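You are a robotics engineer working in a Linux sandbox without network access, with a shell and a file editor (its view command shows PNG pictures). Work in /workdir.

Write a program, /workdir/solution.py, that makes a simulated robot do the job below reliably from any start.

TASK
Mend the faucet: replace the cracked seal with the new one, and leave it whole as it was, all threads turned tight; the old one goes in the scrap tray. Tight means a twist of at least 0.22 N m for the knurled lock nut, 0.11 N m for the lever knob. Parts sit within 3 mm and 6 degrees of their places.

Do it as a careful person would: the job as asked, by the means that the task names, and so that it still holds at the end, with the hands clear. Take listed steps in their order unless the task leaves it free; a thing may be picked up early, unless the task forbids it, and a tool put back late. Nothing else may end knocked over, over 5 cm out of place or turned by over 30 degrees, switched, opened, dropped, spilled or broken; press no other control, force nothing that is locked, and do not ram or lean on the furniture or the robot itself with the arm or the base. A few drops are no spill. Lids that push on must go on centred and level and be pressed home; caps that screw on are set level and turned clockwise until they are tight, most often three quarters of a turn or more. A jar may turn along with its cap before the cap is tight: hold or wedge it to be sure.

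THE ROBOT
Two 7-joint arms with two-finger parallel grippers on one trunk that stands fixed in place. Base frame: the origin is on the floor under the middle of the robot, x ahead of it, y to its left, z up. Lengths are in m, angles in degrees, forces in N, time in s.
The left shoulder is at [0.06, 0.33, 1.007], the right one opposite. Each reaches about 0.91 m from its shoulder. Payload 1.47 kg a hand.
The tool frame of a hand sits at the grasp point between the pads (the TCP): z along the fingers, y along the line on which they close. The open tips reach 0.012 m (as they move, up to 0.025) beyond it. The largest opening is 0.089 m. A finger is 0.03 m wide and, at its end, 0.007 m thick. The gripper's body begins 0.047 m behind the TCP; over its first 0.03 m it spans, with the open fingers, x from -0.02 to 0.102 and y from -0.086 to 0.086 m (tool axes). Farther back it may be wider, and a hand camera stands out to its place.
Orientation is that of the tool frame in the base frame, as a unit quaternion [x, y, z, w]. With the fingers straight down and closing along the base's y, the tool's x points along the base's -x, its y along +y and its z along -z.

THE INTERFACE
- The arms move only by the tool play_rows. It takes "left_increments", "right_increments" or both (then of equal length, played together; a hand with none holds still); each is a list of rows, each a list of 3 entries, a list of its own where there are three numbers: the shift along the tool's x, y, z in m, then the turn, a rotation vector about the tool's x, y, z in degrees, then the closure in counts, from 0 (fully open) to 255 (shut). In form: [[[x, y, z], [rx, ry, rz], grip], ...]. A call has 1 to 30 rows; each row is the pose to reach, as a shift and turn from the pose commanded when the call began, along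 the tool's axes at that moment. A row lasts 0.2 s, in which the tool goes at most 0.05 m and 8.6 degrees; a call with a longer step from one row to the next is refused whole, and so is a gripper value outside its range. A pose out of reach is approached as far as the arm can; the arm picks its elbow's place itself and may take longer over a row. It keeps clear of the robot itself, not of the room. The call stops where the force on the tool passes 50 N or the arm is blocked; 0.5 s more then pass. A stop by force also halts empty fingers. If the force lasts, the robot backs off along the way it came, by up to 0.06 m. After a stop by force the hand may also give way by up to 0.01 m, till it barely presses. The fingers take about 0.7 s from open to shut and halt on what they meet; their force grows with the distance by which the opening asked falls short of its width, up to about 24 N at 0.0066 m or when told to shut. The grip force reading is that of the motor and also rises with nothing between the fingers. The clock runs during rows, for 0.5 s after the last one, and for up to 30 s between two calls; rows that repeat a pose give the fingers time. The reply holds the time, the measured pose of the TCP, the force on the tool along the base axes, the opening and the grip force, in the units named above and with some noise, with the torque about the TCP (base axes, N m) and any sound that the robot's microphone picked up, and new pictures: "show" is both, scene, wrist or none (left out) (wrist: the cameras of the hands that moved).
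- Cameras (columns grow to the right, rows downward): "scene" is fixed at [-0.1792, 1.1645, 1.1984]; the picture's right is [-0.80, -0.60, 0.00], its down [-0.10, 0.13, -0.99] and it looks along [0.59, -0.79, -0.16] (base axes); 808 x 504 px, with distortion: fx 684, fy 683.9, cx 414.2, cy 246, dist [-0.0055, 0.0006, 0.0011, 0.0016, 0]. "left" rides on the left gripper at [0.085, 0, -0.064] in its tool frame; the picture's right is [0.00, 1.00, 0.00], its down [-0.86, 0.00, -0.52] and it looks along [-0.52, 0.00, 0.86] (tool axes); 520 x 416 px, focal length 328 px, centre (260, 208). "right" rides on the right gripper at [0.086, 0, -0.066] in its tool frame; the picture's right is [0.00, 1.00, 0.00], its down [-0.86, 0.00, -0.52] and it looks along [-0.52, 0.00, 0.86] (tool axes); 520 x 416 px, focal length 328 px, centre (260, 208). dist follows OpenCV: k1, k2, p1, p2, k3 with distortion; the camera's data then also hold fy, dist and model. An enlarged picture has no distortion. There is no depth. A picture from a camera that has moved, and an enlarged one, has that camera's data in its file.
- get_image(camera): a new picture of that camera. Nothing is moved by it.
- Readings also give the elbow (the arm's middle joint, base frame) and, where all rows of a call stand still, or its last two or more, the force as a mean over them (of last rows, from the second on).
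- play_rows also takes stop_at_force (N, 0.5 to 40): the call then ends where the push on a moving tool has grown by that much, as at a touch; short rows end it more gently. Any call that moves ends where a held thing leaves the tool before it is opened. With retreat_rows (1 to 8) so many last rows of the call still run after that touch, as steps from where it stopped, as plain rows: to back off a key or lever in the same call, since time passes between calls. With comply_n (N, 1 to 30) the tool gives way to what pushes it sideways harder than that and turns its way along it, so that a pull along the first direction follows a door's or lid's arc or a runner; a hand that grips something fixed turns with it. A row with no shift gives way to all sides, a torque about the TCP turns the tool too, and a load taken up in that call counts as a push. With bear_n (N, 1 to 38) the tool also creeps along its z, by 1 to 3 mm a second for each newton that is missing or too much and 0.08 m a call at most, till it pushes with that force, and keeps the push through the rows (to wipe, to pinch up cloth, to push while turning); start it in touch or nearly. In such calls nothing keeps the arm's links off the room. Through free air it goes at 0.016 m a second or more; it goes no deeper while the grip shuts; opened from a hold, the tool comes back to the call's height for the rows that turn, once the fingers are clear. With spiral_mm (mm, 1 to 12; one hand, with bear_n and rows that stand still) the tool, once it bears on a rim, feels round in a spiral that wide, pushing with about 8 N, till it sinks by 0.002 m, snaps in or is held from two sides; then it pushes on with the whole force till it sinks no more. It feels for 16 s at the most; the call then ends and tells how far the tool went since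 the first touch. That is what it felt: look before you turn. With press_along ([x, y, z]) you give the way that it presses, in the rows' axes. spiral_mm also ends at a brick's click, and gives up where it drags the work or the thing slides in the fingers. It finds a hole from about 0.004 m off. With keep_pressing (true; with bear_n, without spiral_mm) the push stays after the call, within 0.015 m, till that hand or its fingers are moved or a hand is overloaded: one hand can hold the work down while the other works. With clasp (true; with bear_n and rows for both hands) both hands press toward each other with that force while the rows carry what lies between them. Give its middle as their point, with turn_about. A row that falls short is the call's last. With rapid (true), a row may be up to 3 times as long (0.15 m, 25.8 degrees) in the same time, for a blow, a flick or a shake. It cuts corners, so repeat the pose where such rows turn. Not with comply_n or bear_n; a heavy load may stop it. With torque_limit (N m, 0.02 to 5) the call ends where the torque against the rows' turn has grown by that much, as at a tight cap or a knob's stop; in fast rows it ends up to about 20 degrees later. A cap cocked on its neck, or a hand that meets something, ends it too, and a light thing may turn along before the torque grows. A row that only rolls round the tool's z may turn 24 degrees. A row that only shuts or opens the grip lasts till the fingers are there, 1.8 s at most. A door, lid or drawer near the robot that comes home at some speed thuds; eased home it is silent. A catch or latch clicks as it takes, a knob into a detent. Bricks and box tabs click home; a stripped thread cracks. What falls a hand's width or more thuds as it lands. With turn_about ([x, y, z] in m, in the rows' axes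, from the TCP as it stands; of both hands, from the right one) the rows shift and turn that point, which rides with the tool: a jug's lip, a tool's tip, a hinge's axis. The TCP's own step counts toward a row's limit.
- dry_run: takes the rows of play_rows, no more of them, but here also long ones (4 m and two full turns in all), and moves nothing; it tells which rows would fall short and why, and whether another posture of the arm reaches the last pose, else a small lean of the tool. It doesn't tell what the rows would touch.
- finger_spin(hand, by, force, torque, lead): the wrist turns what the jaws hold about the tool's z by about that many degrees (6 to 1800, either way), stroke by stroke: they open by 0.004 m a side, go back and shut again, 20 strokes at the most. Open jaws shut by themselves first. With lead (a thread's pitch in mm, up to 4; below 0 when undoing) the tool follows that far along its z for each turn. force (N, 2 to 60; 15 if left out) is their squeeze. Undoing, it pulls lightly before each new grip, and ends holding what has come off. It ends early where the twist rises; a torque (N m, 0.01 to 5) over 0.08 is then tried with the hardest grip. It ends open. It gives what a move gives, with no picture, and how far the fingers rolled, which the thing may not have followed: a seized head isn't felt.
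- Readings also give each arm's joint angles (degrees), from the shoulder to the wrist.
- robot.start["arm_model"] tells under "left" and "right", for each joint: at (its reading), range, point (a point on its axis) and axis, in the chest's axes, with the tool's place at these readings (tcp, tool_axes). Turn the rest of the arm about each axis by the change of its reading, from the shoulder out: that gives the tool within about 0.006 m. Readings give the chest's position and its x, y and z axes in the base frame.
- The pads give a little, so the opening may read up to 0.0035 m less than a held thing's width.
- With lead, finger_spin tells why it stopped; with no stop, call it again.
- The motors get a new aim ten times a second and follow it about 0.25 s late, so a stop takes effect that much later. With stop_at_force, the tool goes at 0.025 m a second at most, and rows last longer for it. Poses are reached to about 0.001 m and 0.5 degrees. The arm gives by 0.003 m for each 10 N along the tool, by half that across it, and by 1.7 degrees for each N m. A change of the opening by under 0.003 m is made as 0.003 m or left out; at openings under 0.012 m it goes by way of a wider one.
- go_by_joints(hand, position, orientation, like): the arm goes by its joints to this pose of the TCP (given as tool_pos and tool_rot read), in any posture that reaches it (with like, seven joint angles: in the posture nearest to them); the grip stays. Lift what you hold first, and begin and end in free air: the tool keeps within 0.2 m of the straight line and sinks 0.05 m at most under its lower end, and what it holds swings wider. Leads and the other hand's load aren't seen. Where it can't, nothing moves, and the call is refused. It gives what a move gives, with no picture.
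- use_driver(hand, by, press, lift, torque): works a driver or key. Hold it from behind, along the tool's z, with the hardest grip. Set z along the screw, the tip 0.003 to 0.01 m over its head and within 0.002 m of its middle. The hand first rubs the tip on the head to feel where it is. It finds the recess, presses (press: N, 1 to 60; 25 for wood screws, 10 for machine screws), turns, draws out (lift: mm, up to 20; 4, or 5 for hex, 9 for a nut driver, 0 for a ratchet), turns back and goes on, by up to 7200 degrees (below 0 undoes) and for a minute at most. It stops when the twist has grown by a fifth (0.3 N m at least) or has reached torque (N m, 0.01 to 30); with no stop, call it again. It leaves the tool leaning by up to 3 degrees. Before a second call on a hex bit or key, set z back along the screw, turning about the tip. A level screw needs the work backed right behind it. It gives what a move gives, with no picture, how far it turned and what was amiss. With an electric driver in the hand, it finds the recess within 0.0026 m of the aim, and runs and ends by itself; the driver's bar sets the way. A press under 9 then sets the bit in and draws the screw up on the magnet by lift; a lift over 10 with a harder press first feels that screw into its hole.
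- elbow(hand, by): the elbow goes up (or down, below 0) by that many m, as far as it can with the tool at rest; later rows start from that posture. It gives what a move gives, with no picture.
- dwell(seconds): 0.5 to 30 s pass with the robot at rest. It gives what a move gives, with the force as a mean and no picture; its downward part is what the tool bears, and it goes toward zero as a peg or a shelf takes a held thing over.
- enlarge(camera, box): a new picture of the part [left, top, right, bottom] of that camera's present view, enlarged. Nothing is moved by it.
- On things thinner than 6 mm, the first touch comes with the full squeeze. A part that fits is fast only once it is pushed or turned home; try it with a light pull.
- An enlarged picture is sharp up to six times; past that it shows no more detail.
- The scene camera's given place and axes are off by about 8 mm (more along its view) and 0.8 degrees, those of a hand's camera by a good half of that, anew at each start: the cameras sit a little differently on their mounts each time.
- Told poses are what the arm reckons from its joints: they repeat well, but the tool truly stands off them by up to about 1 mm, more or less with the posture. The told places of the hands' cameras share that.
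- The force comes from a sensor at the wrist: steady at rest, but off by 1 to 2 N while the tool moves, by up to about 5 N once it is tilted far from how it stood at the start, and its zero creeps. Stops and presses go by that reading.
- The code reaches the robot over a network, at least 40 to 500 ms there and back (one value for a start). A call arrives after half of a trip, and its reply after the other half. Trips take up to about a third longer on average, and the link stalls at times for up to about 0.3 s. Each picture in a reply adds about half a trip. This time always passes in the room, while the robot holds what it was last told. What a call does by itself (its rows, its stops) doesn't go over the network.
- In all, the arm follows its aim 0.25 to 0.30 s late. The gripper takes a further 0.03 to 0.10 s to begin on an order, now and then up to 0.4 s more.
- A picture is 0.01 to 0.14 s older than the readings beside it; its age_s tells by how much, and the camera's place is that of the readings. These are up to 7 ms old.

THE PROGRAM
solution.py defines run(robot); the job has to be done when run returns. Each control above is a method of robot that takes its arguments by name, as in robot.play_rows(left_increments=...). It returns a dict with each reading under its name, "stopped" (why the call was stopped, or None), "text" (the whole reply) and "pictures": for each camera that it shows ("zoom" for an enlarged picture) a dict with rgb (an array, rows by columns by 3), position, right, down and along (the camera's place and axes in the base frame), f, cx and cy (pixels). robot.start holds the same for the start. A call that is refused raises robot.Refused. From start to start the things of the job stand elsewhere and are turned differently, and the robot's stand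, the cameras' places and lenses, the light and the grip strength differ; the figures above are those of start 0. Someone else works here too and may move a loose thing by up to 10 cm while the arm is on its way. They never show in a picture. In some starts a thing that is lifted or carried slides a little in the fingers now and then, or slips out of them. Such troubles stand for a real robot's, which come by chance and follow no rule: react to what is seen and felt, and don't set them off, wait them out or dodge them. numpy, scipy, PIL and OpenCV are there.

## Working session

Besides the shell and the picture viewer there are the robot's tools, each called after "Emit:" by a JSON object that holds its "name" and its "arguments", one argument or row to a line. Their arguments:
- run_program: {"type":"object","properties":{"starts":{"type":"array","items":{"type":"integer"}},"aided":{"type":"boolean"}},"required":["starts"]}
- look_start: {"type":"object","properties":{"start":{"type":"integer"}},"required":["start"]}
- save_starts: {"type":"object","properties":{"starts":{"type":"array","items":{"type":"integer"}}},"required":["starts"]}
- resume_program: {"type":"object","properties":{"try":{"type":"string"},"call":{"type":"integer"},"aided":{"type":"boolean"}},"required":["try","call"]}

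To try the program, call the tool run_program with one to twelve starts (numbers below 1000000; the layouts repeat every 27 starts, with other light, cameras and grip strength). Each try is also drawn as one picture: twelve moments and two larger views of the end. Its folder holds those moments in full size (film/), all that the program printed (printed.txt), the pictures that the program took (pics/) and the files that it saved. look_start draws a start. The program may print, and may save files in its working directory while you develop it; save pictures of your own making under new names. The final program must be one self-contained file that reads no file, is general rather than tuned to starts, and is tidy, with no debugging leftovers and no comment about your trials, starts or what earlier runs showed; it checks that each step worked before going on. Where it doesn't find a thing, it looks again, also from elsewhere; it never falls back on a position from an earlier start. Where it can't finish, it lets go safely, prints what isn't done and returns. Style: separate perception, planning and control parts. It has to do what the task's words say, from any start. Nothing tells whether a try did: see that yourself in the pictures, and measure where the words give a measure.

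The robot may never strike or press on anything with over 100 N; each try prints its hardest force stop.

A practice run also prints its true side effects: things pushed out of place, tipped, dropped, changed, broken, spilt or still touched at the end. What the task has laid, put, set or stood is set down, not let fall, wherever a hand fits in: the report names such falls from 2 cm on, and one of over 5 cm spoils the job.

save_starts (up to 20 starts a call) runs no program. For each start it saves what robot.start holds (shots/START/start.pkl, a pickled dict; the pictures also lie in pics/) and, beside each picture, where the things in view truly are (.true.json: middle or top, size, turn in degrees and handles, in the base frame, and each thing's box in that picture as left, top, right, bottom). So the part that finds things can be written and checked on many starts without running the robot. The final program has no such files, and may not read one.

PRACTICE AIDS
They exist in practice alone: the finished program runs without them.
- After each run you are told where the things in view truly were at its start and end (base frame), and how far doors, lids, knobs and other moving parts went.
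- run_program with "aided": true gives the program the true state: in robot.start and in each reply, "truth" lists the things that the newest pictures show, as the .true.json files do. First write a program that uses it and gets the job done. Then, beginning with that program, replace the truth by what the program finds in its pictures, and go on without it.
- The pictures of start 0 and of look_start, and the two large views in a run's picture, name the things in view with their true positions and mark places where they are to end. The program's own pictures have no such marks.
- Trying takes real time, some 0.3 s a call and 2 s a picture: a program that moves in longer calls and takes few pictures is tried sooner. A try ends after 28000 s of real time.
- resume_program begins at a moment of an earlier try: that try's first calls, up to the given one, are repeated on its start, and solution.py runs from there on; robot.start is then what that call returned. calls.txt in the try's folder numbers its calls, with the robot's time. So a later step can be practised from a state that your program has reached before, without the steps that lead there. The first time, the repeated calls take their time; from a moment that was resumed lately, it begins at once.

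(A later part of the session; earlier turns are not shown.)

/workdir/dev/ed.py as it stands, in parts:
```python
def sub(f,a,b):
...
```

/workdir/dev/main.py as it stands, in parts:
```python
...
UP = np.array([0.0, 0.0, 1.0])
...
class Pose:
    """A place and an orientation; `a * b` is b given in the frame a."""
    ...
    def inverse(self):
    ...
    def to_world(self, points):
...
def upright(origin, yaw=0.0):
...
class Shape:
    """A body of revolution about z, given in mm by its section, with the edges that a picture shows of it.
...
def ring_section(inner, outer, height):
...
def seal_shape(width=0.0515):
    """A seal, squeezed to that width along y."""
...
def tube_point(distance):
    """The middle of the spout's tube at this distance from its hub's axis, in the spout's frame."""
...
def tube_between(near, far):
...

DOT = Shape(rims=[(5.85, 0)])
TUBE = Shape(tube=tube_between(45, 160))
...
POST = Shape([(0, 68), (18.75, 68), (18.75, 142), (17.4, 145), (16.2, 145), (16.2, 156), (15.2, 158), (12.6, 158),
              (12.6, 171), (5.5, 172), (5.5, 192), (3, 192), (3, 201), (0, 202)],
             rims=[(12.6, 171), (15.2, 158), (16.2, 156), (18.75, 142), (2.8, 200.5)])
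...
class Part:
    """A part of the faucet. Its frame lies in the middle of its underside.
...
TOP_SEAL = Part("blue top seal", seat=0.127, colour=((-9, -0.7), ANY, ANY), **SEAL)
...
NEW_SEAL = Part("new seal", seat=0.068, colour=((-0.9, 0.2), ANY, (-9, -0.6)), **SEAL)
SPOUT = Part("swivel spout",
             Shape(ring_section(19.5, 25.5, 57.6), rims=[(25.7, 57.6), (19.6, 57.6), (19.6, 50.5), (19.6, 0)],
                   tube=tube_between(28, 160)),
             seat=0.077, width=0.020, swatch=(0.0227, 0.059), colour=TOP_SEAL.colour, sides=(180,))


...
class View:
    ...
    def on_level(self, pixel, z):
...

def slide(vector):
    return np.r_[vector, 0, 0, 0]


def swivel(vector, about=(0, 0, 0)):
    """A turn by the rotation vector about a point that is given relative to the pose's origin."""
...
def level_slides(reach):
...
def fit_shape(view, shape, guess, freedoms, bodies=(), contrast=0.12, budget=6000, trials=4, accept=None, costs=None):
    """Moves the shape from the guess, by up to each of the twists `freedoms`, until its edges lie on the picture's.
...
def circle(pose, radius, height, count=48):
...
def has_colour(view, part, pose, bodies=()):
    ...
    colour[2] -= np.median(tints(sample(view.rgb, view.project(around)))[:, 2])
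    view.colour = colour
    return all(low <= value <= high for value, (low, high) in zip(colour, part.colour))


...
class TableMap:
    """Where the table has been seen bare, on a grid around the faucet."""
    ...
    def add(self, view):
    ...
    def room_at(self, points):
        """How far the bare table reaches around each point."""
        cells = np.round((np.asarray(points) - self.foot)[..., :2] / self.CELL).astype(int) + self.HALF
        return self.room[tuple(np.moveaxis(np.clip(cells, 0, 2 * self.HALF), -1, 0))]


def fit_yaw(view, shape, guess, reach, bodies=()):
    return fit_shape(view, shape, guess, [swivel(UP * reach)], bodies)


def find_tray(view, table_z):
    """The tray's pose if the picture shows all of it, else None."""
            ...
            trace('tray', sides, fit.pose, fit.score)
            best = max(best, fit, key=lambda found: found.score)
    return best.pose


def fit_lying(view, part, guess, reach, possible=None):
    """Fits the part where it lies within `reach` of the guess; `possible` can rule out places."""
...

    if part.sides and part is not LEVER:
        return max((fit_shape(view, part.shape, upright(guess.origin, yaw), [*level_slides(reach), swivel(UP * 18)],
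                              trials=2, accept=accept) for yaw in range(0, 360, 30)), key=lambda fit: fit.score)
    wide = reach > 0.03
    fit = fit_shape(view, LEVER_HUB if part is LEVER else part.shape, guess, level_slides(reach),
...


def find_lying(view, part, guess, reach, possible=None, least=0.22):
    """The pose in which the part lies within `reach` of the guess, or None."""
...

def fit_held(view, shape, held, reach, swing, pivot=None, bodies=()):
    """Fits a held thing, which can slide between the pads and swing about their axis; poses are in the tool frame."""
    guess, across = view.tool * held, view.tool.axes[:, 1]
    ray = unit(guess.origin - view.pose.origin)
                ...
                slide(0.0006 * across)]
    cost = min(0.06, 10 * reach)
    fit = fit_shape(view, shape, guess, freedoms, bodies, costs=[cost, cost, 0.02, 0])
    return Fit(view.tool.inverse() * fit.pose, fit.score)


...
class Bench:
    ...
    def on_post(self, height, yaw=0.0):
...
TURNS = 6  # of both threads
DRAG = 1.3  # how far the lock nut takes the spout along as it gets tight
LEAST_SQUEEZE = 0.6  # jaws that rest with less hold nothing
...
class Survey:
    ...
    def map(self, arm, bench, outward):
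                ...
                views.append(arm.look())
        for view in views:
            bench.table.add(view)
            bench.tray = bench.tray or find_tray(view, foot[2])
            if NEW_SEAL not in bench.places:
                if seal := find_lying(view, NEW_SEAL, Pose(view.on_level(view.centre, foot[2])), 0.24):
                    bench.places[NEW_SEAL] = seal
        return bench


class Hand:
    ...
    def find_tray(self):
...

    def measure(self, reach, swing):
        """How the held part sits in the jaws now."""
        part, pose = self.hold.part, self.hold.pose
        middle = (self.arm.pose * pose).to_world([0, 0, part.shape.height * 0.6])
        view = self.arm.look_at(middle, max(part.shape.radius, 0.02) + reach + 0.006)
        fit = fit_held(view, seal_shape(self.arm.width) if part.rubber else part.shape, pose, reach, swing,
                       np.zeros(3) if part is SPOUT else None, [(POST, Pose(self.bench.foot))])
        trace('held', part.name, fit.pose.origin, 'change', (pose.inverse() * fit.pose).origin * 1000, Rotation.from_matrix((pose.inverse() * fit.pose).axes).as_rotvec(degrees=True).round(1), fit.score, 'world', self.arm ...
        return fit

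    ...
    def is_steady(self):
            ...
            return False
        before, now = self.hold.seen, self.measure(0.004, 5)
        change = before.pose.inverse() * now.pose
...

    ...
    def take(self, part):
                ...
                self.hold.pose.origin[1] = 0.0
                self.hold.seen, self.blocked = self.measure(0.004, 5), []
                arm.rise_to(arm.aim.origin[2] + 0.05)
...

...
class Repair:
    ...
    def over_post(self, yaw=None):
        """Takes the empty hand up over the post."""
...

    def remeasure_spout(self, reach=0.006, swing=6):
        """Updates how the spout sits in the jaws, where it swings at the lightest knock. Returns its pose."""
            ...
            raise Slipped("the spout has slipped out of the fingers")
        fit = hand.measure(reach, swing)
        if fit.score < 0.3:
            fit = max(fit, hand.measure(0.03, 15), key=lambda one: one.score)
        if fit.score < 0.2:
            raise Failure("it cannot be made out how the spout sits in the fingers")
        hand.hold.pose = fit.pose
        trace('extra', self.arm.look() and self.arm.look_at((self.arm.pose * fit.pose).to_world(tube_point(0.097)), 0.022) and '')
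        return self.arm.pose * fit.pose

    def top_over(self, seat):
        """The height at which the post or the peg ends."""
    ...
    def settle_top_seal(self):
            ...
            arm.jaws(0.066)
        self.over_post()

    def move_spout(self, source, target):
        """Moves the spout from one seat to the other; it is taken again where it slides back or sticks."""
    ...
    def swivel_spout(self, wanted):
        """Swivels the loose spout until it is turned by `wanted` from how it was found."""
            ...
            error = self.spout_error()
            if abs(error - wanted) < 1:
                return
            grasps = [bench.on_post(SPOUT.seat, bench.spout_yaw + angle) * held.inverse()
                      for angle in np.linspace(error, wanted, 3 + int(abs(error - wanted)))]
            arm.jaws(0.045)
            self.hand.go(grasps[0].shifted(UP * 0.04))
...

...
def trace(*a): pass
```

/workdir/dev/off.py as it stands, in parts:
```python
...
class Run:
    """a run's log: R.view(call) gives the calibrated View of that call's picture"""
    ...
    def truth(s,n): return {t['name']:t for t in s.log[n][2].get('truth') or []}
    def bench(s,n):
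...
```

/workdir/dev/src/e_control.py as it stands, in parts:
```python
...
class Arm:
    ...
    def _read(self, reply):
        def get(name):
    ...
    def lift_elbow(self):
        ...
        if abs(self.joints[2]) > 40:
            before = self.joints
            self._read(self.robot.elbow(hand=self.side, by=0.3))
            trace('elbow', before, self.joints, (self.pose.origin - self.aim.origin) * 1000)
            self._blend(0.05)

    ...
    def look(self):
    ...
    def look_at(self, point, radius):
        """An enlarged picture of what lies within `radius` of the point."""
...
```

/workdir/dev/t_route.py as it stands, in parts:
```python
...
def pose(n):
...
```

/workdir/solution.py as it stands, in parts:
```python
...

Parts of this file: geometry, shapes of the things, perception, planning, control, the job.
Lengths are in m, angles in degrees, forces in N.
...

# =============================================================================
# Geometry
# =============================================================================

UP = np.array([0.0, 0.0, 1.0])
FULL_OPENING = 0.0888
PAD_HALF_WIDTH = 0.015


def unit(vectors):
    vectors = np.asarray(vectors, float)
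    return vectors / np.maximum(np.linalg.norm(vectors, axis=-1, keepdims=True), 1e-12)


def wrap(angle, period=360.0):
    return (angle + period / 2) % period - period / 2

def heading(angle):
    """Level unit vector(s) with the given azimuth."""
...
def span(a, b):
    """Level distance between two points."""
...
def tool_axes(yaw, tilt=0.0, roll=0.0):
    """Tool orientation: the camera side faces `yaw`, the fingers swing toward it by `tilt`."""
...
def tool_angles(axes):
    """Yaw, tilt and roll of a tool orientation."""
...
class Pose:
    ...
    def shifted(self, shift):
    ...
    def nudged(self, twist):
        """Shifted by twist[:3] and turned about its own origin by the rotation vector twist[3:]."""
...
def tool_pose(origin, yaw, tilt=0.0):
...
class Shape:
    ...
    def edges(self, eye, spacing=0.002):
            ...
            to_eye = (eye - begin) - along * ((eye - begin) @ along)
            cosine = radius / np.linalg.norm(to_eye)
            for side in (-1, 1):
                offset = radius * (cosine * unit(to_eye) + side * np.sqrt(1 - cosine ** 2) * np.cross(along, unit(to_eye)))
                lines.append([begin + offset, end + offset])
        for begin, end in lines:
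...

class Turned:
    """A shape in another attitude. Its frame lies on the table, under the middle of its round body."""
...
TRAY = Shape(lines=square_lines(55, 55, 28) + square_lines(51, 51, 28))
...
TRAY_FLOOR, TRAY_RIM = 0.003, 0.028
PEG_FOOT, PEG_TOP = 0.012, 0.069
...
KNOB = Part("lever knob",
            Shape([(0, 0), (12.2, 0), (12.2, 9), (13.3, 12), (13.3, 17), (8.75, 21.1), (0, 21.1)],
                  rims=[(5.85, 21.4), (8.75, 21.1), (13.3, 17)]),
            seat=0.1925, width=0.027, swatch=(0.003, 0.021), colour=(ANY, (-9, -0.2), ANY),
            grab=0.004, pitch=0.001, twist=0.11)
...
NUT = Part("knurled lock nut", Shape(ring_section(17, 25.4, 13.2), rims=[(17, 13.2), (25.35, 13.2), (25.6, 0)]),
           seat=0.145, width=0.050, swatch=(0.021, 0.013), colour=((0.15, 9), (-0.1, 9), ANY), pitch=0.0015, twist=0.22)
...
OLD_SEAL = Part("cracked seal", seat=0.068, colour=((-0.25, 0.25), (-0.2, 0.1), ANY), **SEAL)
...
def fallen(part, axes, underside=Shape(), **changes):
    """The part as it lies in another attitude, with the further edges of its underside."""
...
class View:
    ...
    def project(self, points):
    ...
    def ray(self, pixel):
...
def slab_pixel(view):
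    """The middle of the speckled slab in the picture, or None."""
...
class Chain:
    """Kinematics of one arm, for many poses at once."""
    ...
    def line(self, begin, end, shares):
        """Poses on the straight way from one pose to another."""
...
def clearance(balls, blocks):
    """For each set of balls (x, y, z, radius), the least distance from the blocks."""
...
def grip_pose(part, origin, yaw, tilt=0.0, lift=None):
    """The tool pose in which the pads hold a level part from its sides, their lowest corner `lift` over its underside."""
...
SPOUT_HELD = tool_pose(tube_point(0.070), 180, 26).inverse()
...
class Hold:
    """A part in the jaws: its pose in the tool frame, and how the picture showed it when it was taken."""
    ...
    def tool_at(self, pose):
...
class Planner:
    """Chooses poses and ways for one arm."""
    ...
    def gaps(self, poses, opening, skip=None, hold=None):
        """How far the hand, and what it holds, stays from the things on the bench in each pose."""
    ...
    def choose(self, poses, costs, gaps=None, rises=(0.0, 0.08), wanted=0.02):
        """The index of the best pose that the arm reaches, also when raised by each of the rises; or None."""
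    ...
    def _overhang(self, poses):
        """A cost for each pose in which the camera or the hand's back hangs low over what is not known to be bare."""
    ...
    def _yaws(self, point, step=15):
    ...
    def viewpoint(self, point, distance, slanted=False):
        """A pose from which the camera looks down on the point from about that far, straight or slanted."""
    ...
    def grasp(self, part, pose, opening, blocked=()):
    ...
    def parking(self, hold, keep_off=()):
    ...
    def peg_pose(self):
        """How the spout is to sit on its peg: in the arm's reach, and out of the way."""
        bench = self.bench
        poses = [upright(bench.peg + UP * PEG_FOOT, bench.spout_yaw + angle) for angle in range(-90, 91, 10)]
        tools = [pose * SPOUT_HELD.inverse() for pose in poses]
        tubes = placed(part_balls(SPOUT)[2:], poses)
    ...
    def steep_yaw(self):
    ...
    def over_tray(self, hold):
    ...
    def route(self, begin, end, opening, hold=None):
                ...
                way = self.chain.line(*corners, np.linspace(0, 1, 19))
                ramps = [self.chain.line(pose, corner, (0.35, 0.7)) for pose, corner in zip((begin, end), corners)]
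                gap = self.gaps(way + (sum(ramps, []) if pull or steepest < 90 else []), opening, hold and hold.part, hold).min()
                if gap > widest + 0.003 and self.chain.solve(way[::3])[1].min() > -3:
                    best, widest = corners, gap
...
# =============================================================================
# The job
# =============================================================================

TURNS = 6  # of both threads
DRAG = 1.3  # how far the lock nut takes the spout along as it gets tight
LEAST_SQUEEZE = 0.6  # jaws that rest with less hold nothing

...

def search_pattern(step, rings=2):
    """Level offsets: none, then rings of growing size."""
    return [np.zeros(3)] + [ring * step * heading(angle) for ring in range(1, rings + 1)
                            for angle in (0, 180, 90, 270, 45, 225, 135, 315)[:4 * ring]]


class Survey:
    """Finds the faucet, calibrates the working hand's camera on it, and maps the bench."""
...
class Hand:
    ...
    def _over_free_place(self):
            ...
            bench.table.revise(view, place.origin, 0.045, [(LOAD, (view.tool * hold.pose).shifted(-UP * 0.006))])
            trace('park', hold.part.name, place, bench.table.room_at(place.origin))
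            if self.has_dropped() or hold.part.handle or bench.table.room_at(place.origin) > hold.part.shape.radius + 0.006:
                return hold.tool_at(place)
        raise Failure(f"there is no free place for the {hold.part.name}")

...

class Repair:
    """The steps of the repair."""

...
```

```bash
cd /workdir/dev; cp -r src src_v049; cat ed.py; cat > e1.py <<'E'
from ed import sub
sub('b','''SPOUT = Part("swivel spout",
             Shape(ring_section(19.5, 25.5, 57.6), rims=[(25.7, 57.6), (19.6, 57.6), (19.6, 50.5), (19.6, 0)],
                   tube=tube_between(28, 160)),
             seat=0.077, width=0.020, swatch=(0.0227, 0.059), colour=TOP_SEAL.colour, sides=(180,))
''','''SPOUT = Part("swivel spout", spout_shape(), seat=0.077, width=0.020, swatch=(0.0227, 0.059), colour=TOP_SEAL.colour,
             sides=(180,))
FREE_SPOUT = spout_shape(lower_rims=2)
''')
sub('b','''DOT = Shape(rims''','''def spout_shape(lower_rims=1):
    """The spout with the top seal on its hub. The bore's lower rim, which tells its lean, can count more than once."""
    rims = [(25.7, 57.6), (19.6, 57.6), (19.6, 50.5)] + [(19.6, 0)] * lower_rims
    return Shape(ring_section(19.5, 25.5, 57.6), rims, tube=tube_between(28, 160))


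DOT = Shape(rims''')
sub('c','''def fit_held(view, shape, held, reach, swing, pivot=None, bodies=()):
    """Fits a held thing, which can slide between the pads and swing about their axis; poses are in the tool frame."""
''','''def fit_held(view, shape, held, reach, swing, cost, pivot=None, bodies=()):
    """Fits a held thing, which can slide between the pads at a cost and swing about their axis. Poses: tool frame."""
''')
sub('c','''    cost = min(0.06, 10 * reach)
    fit = fit_shape(view, shape, guess, freedoms, bodies, costs=[cost, cost, 0.02, 0])
''','''    fit = fit_shape(view, shape, guess, freedoms, bodies, trials=6, costs=[cost, cost, 0.02, 0])
''')
sub('f','''    def measure(self, reach, swing):
        """How the held part sits in the jaws now."""
''','''    def measure(self, reach=0.004, swing=5, shape=None, cost=0.04):
        """How the held part sits in the jaws now."""
''')
sub('f','''        fit = fit_held(view, seal_shape(self.arm.width) if part.rubber else part.shape, pose, reach, swing,
                       np.zeros(3) if part is SPOUT else None, [(POST, Pose(self.bench.foot))])
''','''        shape = shape or (seal_shape(self.arm.width) if part.rubber else part.shape)
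        pivot = np.zeros(3) if part is SPOUT else None
        fit = fit_held(view, shape, pose, reach, swing, cost, pivot, [(POST, Pose(self.bench.foot))])
''')
sub('f','self.hold.seen, self.measure(0.004, 5)','self.hold.seen, self.measure()')
sub('f','self.blocked = self.measure(0.004, 5), []','self.blocked = self.measure(), []')
sub('f','''    def remeasure_spout(self, reach=0.006, swing=6):''','''    def remeasure_spout(self):''')
sub('f','''        fit = hand.measure(reach, swing)
        if fit.score < 0.3:
            fit = max(fit, hand.measure(0.03, 15), key=lambda one: one.score)
''','''        last = self.arm.pose * hand.hold.pose
        shape, cost = (FREE_SPOUT, 0.02) if last.origin[2] > self.top_over(last) + 0.008 else (SPOUT.shape, 0.06)
        fit = hand.measure(0.006, 7, shape, cost)
        if fit.score < 0.42:
            fit = max(fit, hand.measure(0.03, 15, shape, 0.06), key=lambda one: one.score)
''')
sub('f','''        trace('extra', self.arm.look() and self.arm.look_at((self.arm.pose * fit.pose).to_world(tube_point(0.097)), 0.022) and '')
''','')
# spout yaw
sub('f','DRAG = 1.3 ','DRAG = 1.1 ')
sub('f','''            if abs(error - wanted) < 1:
                return
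            grasps = [bench.on_post(SPOUT.seat, bench.spout_yaw + angle) * held.inverse()
                      for angle in np.linspace(error, wanted, 3 + int(abs(error - wanted)))]
''','''            if abs(error - wanted) < 0.7:
                return
            angles = np.linspace(error, wanted + 0.3 * np.sign(wanted - error), 3 + int(abs(error - wanted)))
            grasps = [bench.on_post(SPOUT.seat, bench.spout_yaw + angle) * held.inverse() for angle in angles]
''')
sub('f','''            self.over_post()
            self.swivel_spout(DRAG)
''','''            self.over_post()
            self.swivel_spout(DRAG / 2)
''')
# survey
sub('f','''        for view in views:
            bench.table.add(view)
            bench.tray = bench.tray or find_tray(view, foot[2])
            if NEW_SEAL not in bench.places:
                if seal := find_lying(view, NEW_SEAL, Pose(view.on_level(view.centre, foot[2])), 0.24):
                    bench.places[NEW_SEAL] = seal
        return bench
''','''        for view in views:
            bench.table.add(view)
            bench.tray = bench.tray or find_tray(view, foot[2])
        for view in views:
            if seal := find_lying(view, NEW_SEAL, Pose(view.on_level(view.centre, foot[2])), 0.24, bench.table.surrounds):
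                bench.places[NEW_SEAL] = seal
                break
        return bench
''')
sub('c','''        return self.room[tuple(np.moveaxis(np.clip(cells, 0, 2 * self.HALF), -1, 0))]
''','''        return self.room[tuple(np.moveaxis(np.clip(cells, 0, 2 * self.HALF), -1, 0))]

    def surrounds(self, point):
        """Whether there is bare table on several sides of a small thing at the point."""
        return np.mean(self.room_at(circle(Pose(point), 0.042, 0)) > 0) > 0.3
''')
E
python3 e1.py; python3 build.py; cat > t_map.py <<'E'
from off import *
for d in sorted(glob.glob('/workdir/runs/049_*')):
    R=Run(d.split('/')[-1]); txt=open(R.dir+'/trace.txt').read().split('\n')
    n0=[int(re.match(r'\[(\d+)',l)[1]) for l in txt if '] yaws' in l][0]; n1=[int(re.match(r'\[(\d+)',l)[1]) for l in txt if '===== take off the lever knob' in l][0]
    views=[R.view(n) for n in R.files if n0<=n<=n1]; T=TableMap(R.foot)
    for v in views: T.add(v)
    true=[t for n in range(n0,n1+1) for k,t in R.truth(n).items() if 'new' in k][:1]
    out=[]
    for v in views:
        f=fit_lying(v,NEW_SEAL,Pose(v.on_level(v.centre,R.foot[2])),.24,T.surrounds); out.append((f.pose.origin[:2].round(3).tolist(),round(f.score,2),round(np.mean(T.room_at(circle(f.pose,.042,0))>0),2)) if f.score else None)
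    print(d[-2:],true and true[0].get('middle'),out)
E
timeout 550 python3 t_map.py
```

```text
def sub(f,a,b):
    f='/workdir/dev/src/'+{'a':'a_base','b':'b_shapes','c':'c_perception','d':'d_planning','e':'e_control','f':'f_job'}[f]+'.py' if len(f)==1 else f
    s=open(f).read(); assert s.count(a)==1,(f,s.count(a),a); open(f,'w').write(s.replace(a,b))
lines 2251
37 None [([0.486, 0.031], 0.79, 1.0), ([0.486, 0.031], 0.77, 1.0), ([0.486, 0.032], 0.68, 1.0)]
55 None [([0.627, -0.003], 0.82, 1.0), ([0.626, -0.003], 0.82, 1.0), ([0.398, 0.262], 0.17, 0.33)]
57 None [([0.675, -0.148], 0.8, 1.0), ([0.674, -0.149], 0.81, 1.0), None]
58 None [([0.735, -0.007], 0.81, 1.0), ([0.733, -0.005], 0.83, 1.0), None]
59 None [([0.491, 0.139], 0.8, 1.0), ([0.49, 0.139], 0.79, 1.0), ([0.49, 0.141], 0.79, 1.0)]
60 None [([0.603, 0.049], 0.74, 0.98), ([0.603, 0.047], 0.78, 1.0), None]
61 None [([0.608, 0.191], 0.33, 0.96), ([0.608, 0.19], 0.8, 0.96), None]
62 None [([0.709, -0.047], 0.8, 1.0), ([0.709, -0.048], 0.81, 1.0), None]
63 None [([0.57, 0.147], 0.82, 1.0), ([0.571, 0.146], 0.82, 1.0), ([0.571, 0.148], 0.8, 1.0)]
64 None [([0.486, 0.032], 0.78, 1.0), ([0.486, 0.03], 0.81, 1.0), ([0.486, 0.032], 0.69, 1.0)]
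65 None [None, ([0.398, 0.307], 0.47, 0.35), ([0.656, 0.322], 0.54, 0.85)]
66 None [([0.727, -0.045], 0.82, 1.0), ([0.726, -0.045], 0.83, 1.0), None]
```

```bash
cd /workdir/dev; cat > e2.py <<'E'
from ed import sub
sub('f','''        for view in views:
            if seal := find_lying(view, NEW_SEAL, Pose(view.on_level(view.centre, foot[2])), 0.24, bench.table.surrounds):
                bench.places[NEW_SEAL] = seal
                break
''','''        seal = best_of(fit_lying(view, NEW_SEAL, Pose(view.on_level(view.centre, foot[2])), 0.24, bench.table.surrounds)
                       for view in views)
        trace('new seal', seal.pose, seal.score)
        if seal.score > 0.25:
            bench.places[NEW_SEAL] = seal.pose
''')
sub('c','0.042, 0)) > 0) > 0.3','0.042, 0)) > 0) > 0.5')
sub('c','''def slide(vector):''','''def best_of(fits):
    return max(fits, key=lambda fit: fit.score)


def slide(vector):''')
sub('c','best = max(best, fit, key=lambda found: found.score)','best = best_of((best, fit))')
sub('c','''        return max((fit_shape(view, part.shape, upright(guess.origin, yaw), [*level_slides(reach), swivel(UP * 18)],
                              trials=2, accept=accept) for yaw in range(0, 360, 30)), key=lambda fit: fit.score)
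''','''        return best_of(fit_shape(view, part.shape, upright(guess.origin, yaw), [*level_slides(reach), swivel(UP * 18)],
                                 trials=2, accept=accept) for yaw in range(0, 360, 30))
''')
sub('f','fit = max(fit, hand.measure(0.03, 15, shape, 0.06), key=lambda one: one.score)','fit = best_of((fit, hand.measure(0.03, 15, shape, 0.06)))')
sub('c','''    view.colour = colour
''','''    trace('', setattr(view, 'colour', colour)) if False else None
''')
sub('c','''    trace('', setattr(view, 'colour', colour)) if False else None
''','''    trace(None, setattr(view, 'colour', colour))
''')
sub('e','''            before = self.joints
            self._read(self.robot.elbow(hand=self.side, by=0.3))
            trace('elbow', before, self.joints, (self.pose.origin - self.aim.origin) * 1000)
''','''            trace('elbow', self.joints)
            self._read(self.robot.elbow(hand=self.side, by=0.3))
''')
E
python3 e2.py; cat harness.py
```

```text
# ---------------- dev harness ----------------
import pickle as _pickle, traceback as _tb, time as _time
np.set_printoptions(precision=4,suppress=True,linewidth=200,legacy='1.25')
_S={'n':0,'t':0,'seen':{},'log':[],'extra':{}}
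def _fmt(x):
    if isinstance(x,Pose): return f'<{x.origin.round(4)} yaw {x.yaw:.1f} lean {x.lean:.1f}>'
    if isinstance(x,(float,np.floating)): return f'{x:.4g}'
    return str(x)
_F=open('trace.txt','w',buffering=1)
def _p(*a): print(*a,file=_F)
def _save():
    b,a=_R[0].bench,_R[0].arm
    _S['extra'][_S['n']]=_pickle.dumps(dict(step=_S['step'],side=a.side,grip=a.grip,mount=(a.camera.mount.origin,a.camera.mount.axes),wood=a.camera.wood,foot=b.foot,bare=b.table.bare,
        yaws=(b.yaw,b.lever_yaw,b.spout_yaw),peg=b.peg,tray=b.tray and (b.tray.origin,b.tray.axes),places={k.name:(v.origin,v.axes) for k,v in b.places.items()}))
    _pickle.dump(_S,open('log.pkl','wb'))
_R=[]; _steps=Repair.steps
def _st(s): _R[:]=[s]; return _steps(s)
Repair.steps=_st
def trace(*a):
    if a[0]=='=====': _S['step']=a[1]; _save()
    _p(f"[{_S['n']} {_S['t']:.0f}s]",*[_fmt(x) for x in a])
class _Rec:
    def __init__(s,r): s._r=r; s.start=r.start; s.Refused=r.Refused; s._note('start',{},r.start)
    def _note(s,name,k,r):
        _S['t']=r.get('t',_S['t'])
        _S['log'].append((name,k,{a:({c:{x:y for x,y in p.items() if x!='rgb'} for c,p in b.items()} if a=='pictures' else b) for a,b in r.items() if a!='text' or name=='finger_spin'}))
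        for t in r.get('truth') or []:
            if t['name']=='scrap tray' and 'top' in t or not any(w in t['name'] for w in ('seal','spout','glide','dome','lever','nut','tray','leaflet')): continue
            v=np.array([*t.get('centre',t.get('top')),t.get('yaw',0)/1000*(t['name'] in('swivel spout','faucet lever')),t.get('tilt',0)/1000]); o=_S['seen'].get(t['name'])
            if r.get('pictures') and (o is None or np.abs(v-o).max()>.0005):
                _S['seen'][t['name']]=v; _p(f"      TRUE {t['name']} {v[:3]} yaw {t.get('yaw')} tilt {t.get('tilt')}")
        if r.get('stopped') and 'changed by as much' not in r['stopped'] and 'touch' not in r['stopped']: _p(f"      STOP[{_S['n']}] {r['stopped'][:150]}")
        if 'heard' in r.get('text',''): _p('      SOUND',[l for l in r['text'].split('\n') if 'heard' in l])
    def __getattr__(s,name):
        f=getattr(s._r,name)
        def call(**k):
            r=f(**k); _S['n']+=1; s._note(name,k,r); return r
        return call
_run=run
def run(robot):
    t0=_time.time()
    try: _run(_Rec(robot))
    except Exception: print(_tb.format_exc()[-700:]); _p(_tb.format_exc())
    _pickle.dump(_S,open('log.pkl','wb')); print('calls',_S['n'],'pics',sum(bool(l[2].get('pictures')) for l in _S['log']),'sim',_S['t'],'real',round(_time.time()-t0),'cpu',round(_time.process_time()))
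```

```bash
cd /workdir/dev; sed -i "s/^def trace(\*a):$/def trace(*a):\n    if a[0] is None: return/" harness.py; python3 build.py final; python3 -m pyflakes ../solution.py 2>&1 | head; awk 'length>120{print FILENAME": "FNR": "length}' ../solution.py | wc -l;  awk 'length>120{print FNR": "$0}' ../solution.py; python3 - <<'E'
import ast,re,collections
src=open('/workdir/solution.py').read(); tree=ast.parse(src)
names=collections.Counter(re.findall(r'[A-Za-z_]\w*',src))
for n in ast.walk(tree):
    if isinstance(n,(ast.FunctionDef,ast.ClassDef)) and names[n.name]<2: print('unused def',n.name)
    if isinstance(n,ast.FunctionDef):
        st={x.id for x in ast.walk(n) if isinstance(x,ast.Name) and isinstance(x.ctx,ast.Store)}|{a.arg for a in n.args.args}
        ld={x.id for x in ast.walk(n) if isinstance(x,ast.Name) and isinstance(x.ctx,ast.Load)}
        if st-ld-{'_','self'}: print('unused in',n.name,st-ld-{'_','self'})
for n in tree.body:
    if isinstance(n,ast.Assign):
        for x in ast.walk(n.targets[0]):
            if isinstance(x,ast.Name) and names[x.id]<2: print('unused const',x.id)
attrs=collections.Counter(x.attr for x in ast.walk(tree) if isinstance(x,ast.Attribute) and isinstance(x.ctx,ast.Load))
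print({x.attr for x in ast.walk(tree) if isinstance(x,ast.Attribute) and isinstance(x.ctx,ast.Store)}-set(attrs))
E
```

```text
lines 2167
python3.13: No module named pyflakes
24
180:                 offset = radius * (cosine * unit(to_eye) + side * np.sqrt(1 - cosine ** 2) * np.cross(along, unit(to_eye)))
319:     rims, lines = (np.vstack(pair) * 1000 for pair in ((part.shape.rims, underside.rims), (part.shape.lines, underside.lines)))
328:                    lines=[[radius * heading(angle) + UP * height for radius, height in band] for angle in range(0, 360, 12)
330: FALLEN = {KNOB: [fallen(KNOB, OVER, KNOB_UNDERSIDE), fallen(KNOB, turn("y", 83), KNOB_FLANK, grab=0.006, sides=(0, 180))],
559:     travel = np.array([np.percentile(np.linalg.norm(view.project(guess.nudged(twist / 50).to_world(points)) - home, axis=1), 90)
720:             fit = fit_shape(view, TRAY, upright([x / 1000, y / 1000, table_z], yaw), [*level_slides(0.015), swivel(UP * 8)])
861:             boxes += [(self.tray * upright([0, 0, 0], side), 0.053, 0, 0, 0.053, 0.003, TRAY_RIM) for side in range(0, 360, 90)]
868:                     boxes += [(pose, d, 0, 0.01, 0, 0.012, tube_point(d)[2] + 0.015) for d in np.arange(0.04, 0.19, 0.028)]
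920:     """The tool pose in which the pads hold a level part from its sides, their lowest corner `lift` over its underside."""
987:                    for yaw in self._yaws(point, 30) for rank, tilt in enumerate(tilts) for more in (0, 0.04, 0.08, 0.14)]
993:         """The tool pose in which to take a lying part: plain and upright if it can be, unlike the blocked ones; or None."""
999:         best = self.choose(poses, costs + self._overhang(poses) + 10 * np.array(likeness), self.gaps(poses, opening, part),
1012:             + 6 * np.linalg.norm(spots - bench.foot, axis=1) + [sum(span(s, p) < 0.05 for p in keep_off) * 9 for s in spots]
1019:         tools, later = [hold.tool_at(pose) for pose in poses], [grip_pose(part, pose.origin, pose.yaw) for pose in poses]
1044:         costs = [abs(wrap(pose.yaw - bench.spout_yaw)) / 45 for pose in poses] + 60 * np.maximum(0, -clearance(tubes, loose))
1063:         options = [(Pose(middle - tool_axes(yaw, tilt) @ hold.pose.origin, tool_axes(yaw, tilt)), abs(tilt - level) / 15)
1076:                                 tool_axes(*np.minimum(tool_angles(pose.axes), (180, steepest, 90)))) for pose in (begin, end)]
1079:                 gap = self.gaps(way + (sum(ramps, []) if pull or steepest < 90 else []), opening, hold and hold.part, hold).min()
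1266:             sightings += [(view.pose.origin, view.ray(pixel)) for view in views if (pixel := slab_pixel(view)) is not None]
1371:         for pose in need(self.planner.route(self.arm.aim, goal, opening, self.hold), "there is no free way for the hand"):
1422:             form = next(filter(None, (self._pick_out(part, view, point) for point, view in self._sweep(near, 0.33))), None)
1498:             grasp = need(self.planner.grasp(part, pose, opening, self.blocked), f"the hand cannot get at the {part.name}")
1542:             if self.has_dropped() or hold.part.handle or bench.table.room_at(place.origin) > hold.part.shape.radius + 0.006:
1971:             if laid and find_lying(arm.look_at(bench.tray.origin, 0.07), OLD_SEAL, bench.tray.shifted(UP * TRAY_FLOOR), 0.028):
unused def __mul__
set()
```

```bash
cd /workdir/dev; cat > e3.py <<'E'
from ed import sub
sub('b','''            cosine = radius / np.linalg.norm(to_eye)
            for side in (-1, 1):
                offset = radius * (cosine * unit(to_eye) + side * np.sqrt(1 - cosine ** 2) * np.cross(along, unit(to_eye)))
''','''            cosine, facing = radius / np.linalg.norm(to_eye), unit(to_eye)
            for side in (-1, 1):
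                offset = radius * (cosine * facing + side * np.sqrt(1 - cosine ** 2) * np.cross(along, facing))
''')
sub('b','''    rims, lines = (np.vstack(pair) * 1000 for pair in ((part.shape.rims, underside.rims), (part.shape.lines, underside.lines)))
    shape = Turned(Shape(part.shape.section * 1000, rims, lines), axes)
''','''    rims, lines = np.vstack([part.shape.rims, underside.rims]), np.vstack([part.shape.lines, underside.lines])
    shape = Turned(Shape(part.shape.section * 1000, rims * 1000, lines * 1000), axes)
''')
sub('b','''                   lines=[[radius * heading(angle) + UP * height for radius, height in band] for angle in range(0, 360, 12)
                          for band in''','''                   lines=[[radius * heading(angle) + UP * height for radius, height in band]
                          for angle in range(0, 360, 12)
                          for band in''')
sub('b','''KNOB_UNDERSIDE), fallen(KNOB, turn''','''KNOB_UNDERSIDE),
                 fallen(KNOB, turn''')
sub('c','''    travel = np.array([np.percentile(np.linalg.norm(view.project(guess.nudged(twist / 50).to_world(points)) - home, axis=1), 90)
                       for twist in freedoms]) * 50 + 1e-6
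''','''    moved = np.array([view.project(guess.nudged(twist / 50).to_world(points)) for twist in freedoms])
    travel = 50 * np.percentile(np.linalg.norm(moved - home, axis=-1), 90, axis=1) + 1e-6
''')
sub('c','''            fit = fit_shape(view, TRAY, upright([x / 1000, y / 1000, table_z], yaw), [*level_slides(0.015), swivel(UP * 8)])
''','''            guess = upright([x / 1000, y / 1000, table_z], yaw)
            fit = fit_shape(view, TRAY, guess, [*level_slides(0.015), swivel(UP * 8)])
''')
sub('d','''            boxes += [(self.tray * upright([0, 0, 0], side), 0.053, 0, 0, 0.053, 0.003, TRAY_RIM) for side in range(0, 360, 90)]
''','''            boxes += [(self.tray * upright([0, 0, 0], side), 0.053, 0, 0, 0.053, 0.003, TRAY_RIM)
                      for side in range(0, 360, 90)]
''')
sub('d','''tube_point(d)[2] + 0.015) for d in np.arange(0.04, 0.19, 0.028)]''','''tube_point(d)[2] + 0.015)
                              for d in np.arange(0.04, 0.19, 0.028)]''')
sub('d','''"""The tool pose in which the pads hold a level part from its sides, their lowest corner `lift` over its underside."""''','''"""The tool pose in which the pads hold a level part, with their lowest corner `lift` over its underside."""''')
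sub('d','''                   for yaw in self._yaws(point, 30) for rank, tilt in enumerate(tilts) for more in (0, 0.04, 0.08, 0.14)]''','''                   for yaw in self._yaws(point, 30) for rank, tilt in enumerate(tilts)
                   for more in (0, 0.04, 0.08, 0.14)]''')
sub('d','''"""The tool pose in which to take a lying part: plain and upright if it can be, unlike the blocked ones; or None."""''','''"""The tool pose in which to take a lying part, or None: upright if it can be, and unlike the blocked ones."""''')
sub('d','''        best = self.choose(poses, costs + self._overhang(poses) + 10 * np.array(likeness), self.gaps(poses, opening, part),
                           wanted=0.012)
''','''        costs = costs + self._overhang(poses) + 10 * np.array(likeness)
        best = self.choose(poses, costs, self.gaps(poses, opening, part), wanted=0.012)
''')
sub('d','''            + 6 * np.linalg.norm(spots - bench.foot, axis=1) + [sum(span(s, p) < 0.05 for p in keep_off) * 9 for s in spots]
''','''            + 6 * np.linalg.norm(spots - bench.foot, axis=1) \\
            + [9 * sum(span(spot, other) < 0.05 for other in keep_off) for spot in spots]
''')
sub('d','''        tools, later = [hold.tool_at(pose) for pose in poses], [grip_pose(part, pose.origin, pose.yaw) for pose in poses]
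''','''        tools = [hold.tool_at(pose) for pose in poses]
        later = [grip_pose(part, pose.origin, pose.yaw) for pose in poses]
''')
sub('d','''        costs = [abs(wrap(pose.yaw - bench.spout_yaw)) / 45 for pose in poses] + 60 * np.maximum(0, -clearance(tubes, loose))
''','''        costs = np.abs(angles) / 45 + 60 * np.maximum(0, -clearance(tubes, loose))
''')
sub('d','''        bench = self.bench
        poses = [upright(bench.peg + UP * PEG_FOOT, bench.spout_yaw + angle) for angle in range(-90, 91, 10)]
''','''        bench, angles = self.bench, np.arange(-90, 91, 10)
        poses = [upright(bench.peg + UP * PEG_FOOT, bench.spout_yaw + angle) for angle in angles]
''')
sub('d','''        options = [(Pose(middle - tool_axes(yaw, tilt) @ hold.pose.origin, tool_axes(yaw, tilt)), abs(tilt - level) / 15)
''','''        options = [(tool_pose(middle, yaw, tilt) * Pose(-hold.pose.origin), abs(tilt - level) / 15)
''')
sub('d','''                                tool_axes(*np.minimum(tool_angles(pose.axes), (180, steepest, 90)))) for pose in (begin, end)]
''','''                                tool_axes(*np.minimum(tool_angles(pose.axes), (180, steepest, 90))))
                           for pose in (begin, end)]
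''')
sub('d','''                ramps = [self.chain.line(pose, corner, (0.35, 0.7)) for pose, corner in zip((begin, end), corners)]
                gap = self.gaps(way + (sum(ramps, []) if pull or steepest < 90 else []), opening, hold and hold.part, hold).min()
''','''                ramps = [ramp for pose, corner in zip((begin, end), corners) if pull or steepest < 90
                         for ramp in self.chain.line(pose, corner, (0.35, 0.7))]
                gap = self.gaps(way + ramps, opening, hold and hold.part, hold).min()
''')
sub('f','''            sightings += [(view.pose.origin, view.ray(pixel)) for view in views if (pixel := slab_pixel(view)) is not None]
''','''            sightings += [(view.pose.origin, view.ray(pixel)) for view in views
                          if (pixel := slab_pixel(view)) is not None]
''')
sub('f','''        for pose in need(self.planner.route(self.arm.aim, goal, opening, self.hold), "there is no free way for the hand"):
''','''        route = self.planner.route(self.arm.aim, goal, opening, self.hold)
        for pose in need(route, "there is no free way for the hand"):
''')
sub('f','''            form = next(filter(None, (self._pick_out(part, view, point) for point, view in self._sweep(near, 0.33))), None)
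''','''            sightings = (self._pick_out(part, view, point) for point, view in self._sweep(near, 0.33))
            form = next(filter(None, sightings), None)
''')
sub('f','''            grasp = need(self.planner.grasp(part, pose, opening, self.blocked), f"the hand cannot get at the {part.name}")
''','''            grasp = need(self.planner.grasp(part, pose, opening, self.blocked), f"the {part.name} cannot be got at")
''')
sub('f','''            trace('park', hold.part.name, place, bench.table.room_at(place.origin))
            if self.has_dropped() or hold.part.handle or bench.table.room_at(place.origin) > hold.part.shape.radius + 0.006:
''','''            trace('park', hold.part.name, place, bench.table.room_at(place.origin))
            free = bench.table.room_at(place.origin) > hold.part.shape.radius + 0.006
            if free or hold.part.handle or self.has_dropped():
''')
sub('f','''            if laid and find_lying(arm.look_at(bench.tray.origin, 0.07), OLD_SEAL, bench.tray.shifted(UP * TRAY_FLOOR), 0.028):
''','''            floor = bench.tray.shifted(UP * TRAY_FLOOR)
            if laid and find_lying(arm.look_at(floor.origin, 0.07), OLD_SEAL, floor, 0.028):
''')
sub('f','''# The job
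# =============================================================================

TURNS = 6  # of both threads
DRAG = 1.1  # how far the lock nut takes the spout along as it gets tight
LEAST_SQUEEZE''','''# Skills: surveying the bench, and handling the things on it
# =============================================================================

LEAST_SQUEEZE''')
sub('f','''def search_pattern(step, rings=2):
    """Level offsets: none, then rings of growing size."""
    return [np.zeros(3)] + [ring * step * heading(angle) for ring in range(1, rings + 1)
                            for angle in (0, 180, 90, 270, 45, 225, 135, 315)[:4 * ring]]


''','')
sub('f','''class Repair:
''','''# =============================================================================
# The job
# =============================================================================

TURNS = 6  # of both threads
DRAG = 1.1  # how far the lock nut takes the spout along as it gets tight


def search_pattern(step, rings=2):
    """Level offsets: none, then rings of growing size."""
    return [np.zeros(3)] + [ring * step * heading(angle) for ring in range(1, rings + 1)
                            for angle in (0, 180, 90, 270, 45, 225, 135, 315)[:4 * ring]]


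class Repair:
''')
sub('a','perception, planning, control, the job.','perception, planning, control, skills, the job.')
E
python3 e3.py; python3 build.py final; awk 'length>120{print FNR": "$0}' ../solution.py; python3 build.py; cat > t_smoke.py <<'E'
from off import *
R=Run('049_start63'); st=R.log[0][2]
chest=Pose(st['chest position'],np.array(st['chest axes']).T); ch=Chain(st['arm_model']['left'],chest)
b=R.bench(320); P=Planner(ch,R.cam,b)
print(P.peg_pose().yaw,P.steep_yaw())
h=Hold(OLD_SEAL, Pose([0.003, 0, 0.016], tool_axes(0, 25).T),.02); g=P.over_tray(h); print(g.origin,tool_angles(g.axes),(g*h.pose).origin,b.tray.origin)
print([p.origin for p in P.route(tool_pose(b.foot+UP*.25,0,30),g.shifted(UP*.1),.05)])
h=Hold(NUT,grip_pose(NUT,np.zeros(3),0).inverse(),.05); print(P.parking(h).origin)
print(P.grasp(NUT,b.places[NUT],.06).origin,P.viewpoint(b.foot,.33).origin)
v=R.view(339); print(fit_held(v,SPOUT.shape,SPOUT_HELD,.006,6,.06,np.zeros(3)).score)
print(find_tray(R.view(29),b.foot[2]).origin)
E
python3 t_smoke.py
```

```text
lines 2188
lines 2277
159.93364899065267 48.35991337619343
[ 0.6361 -0.028   0.7626] [13.7044 25.     -0.    ] [ 0.6454 -0.0257  0.7494] [ 0.6454 -0.0257  0.7404]
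[array([0.6707, 0.259 , 0.9904]), array([ 0.6361, -0.028 ,  0.9904]), array([ 0.6361, -0.028 ,  0.8626])]
[0.5027 0.331  0.7404]
[0.5032 0.3292 0.7644] [0.642  0.2886 0.9682]
0.2938191668210431
[ 0.6454 -0.0257  0.7404]
```

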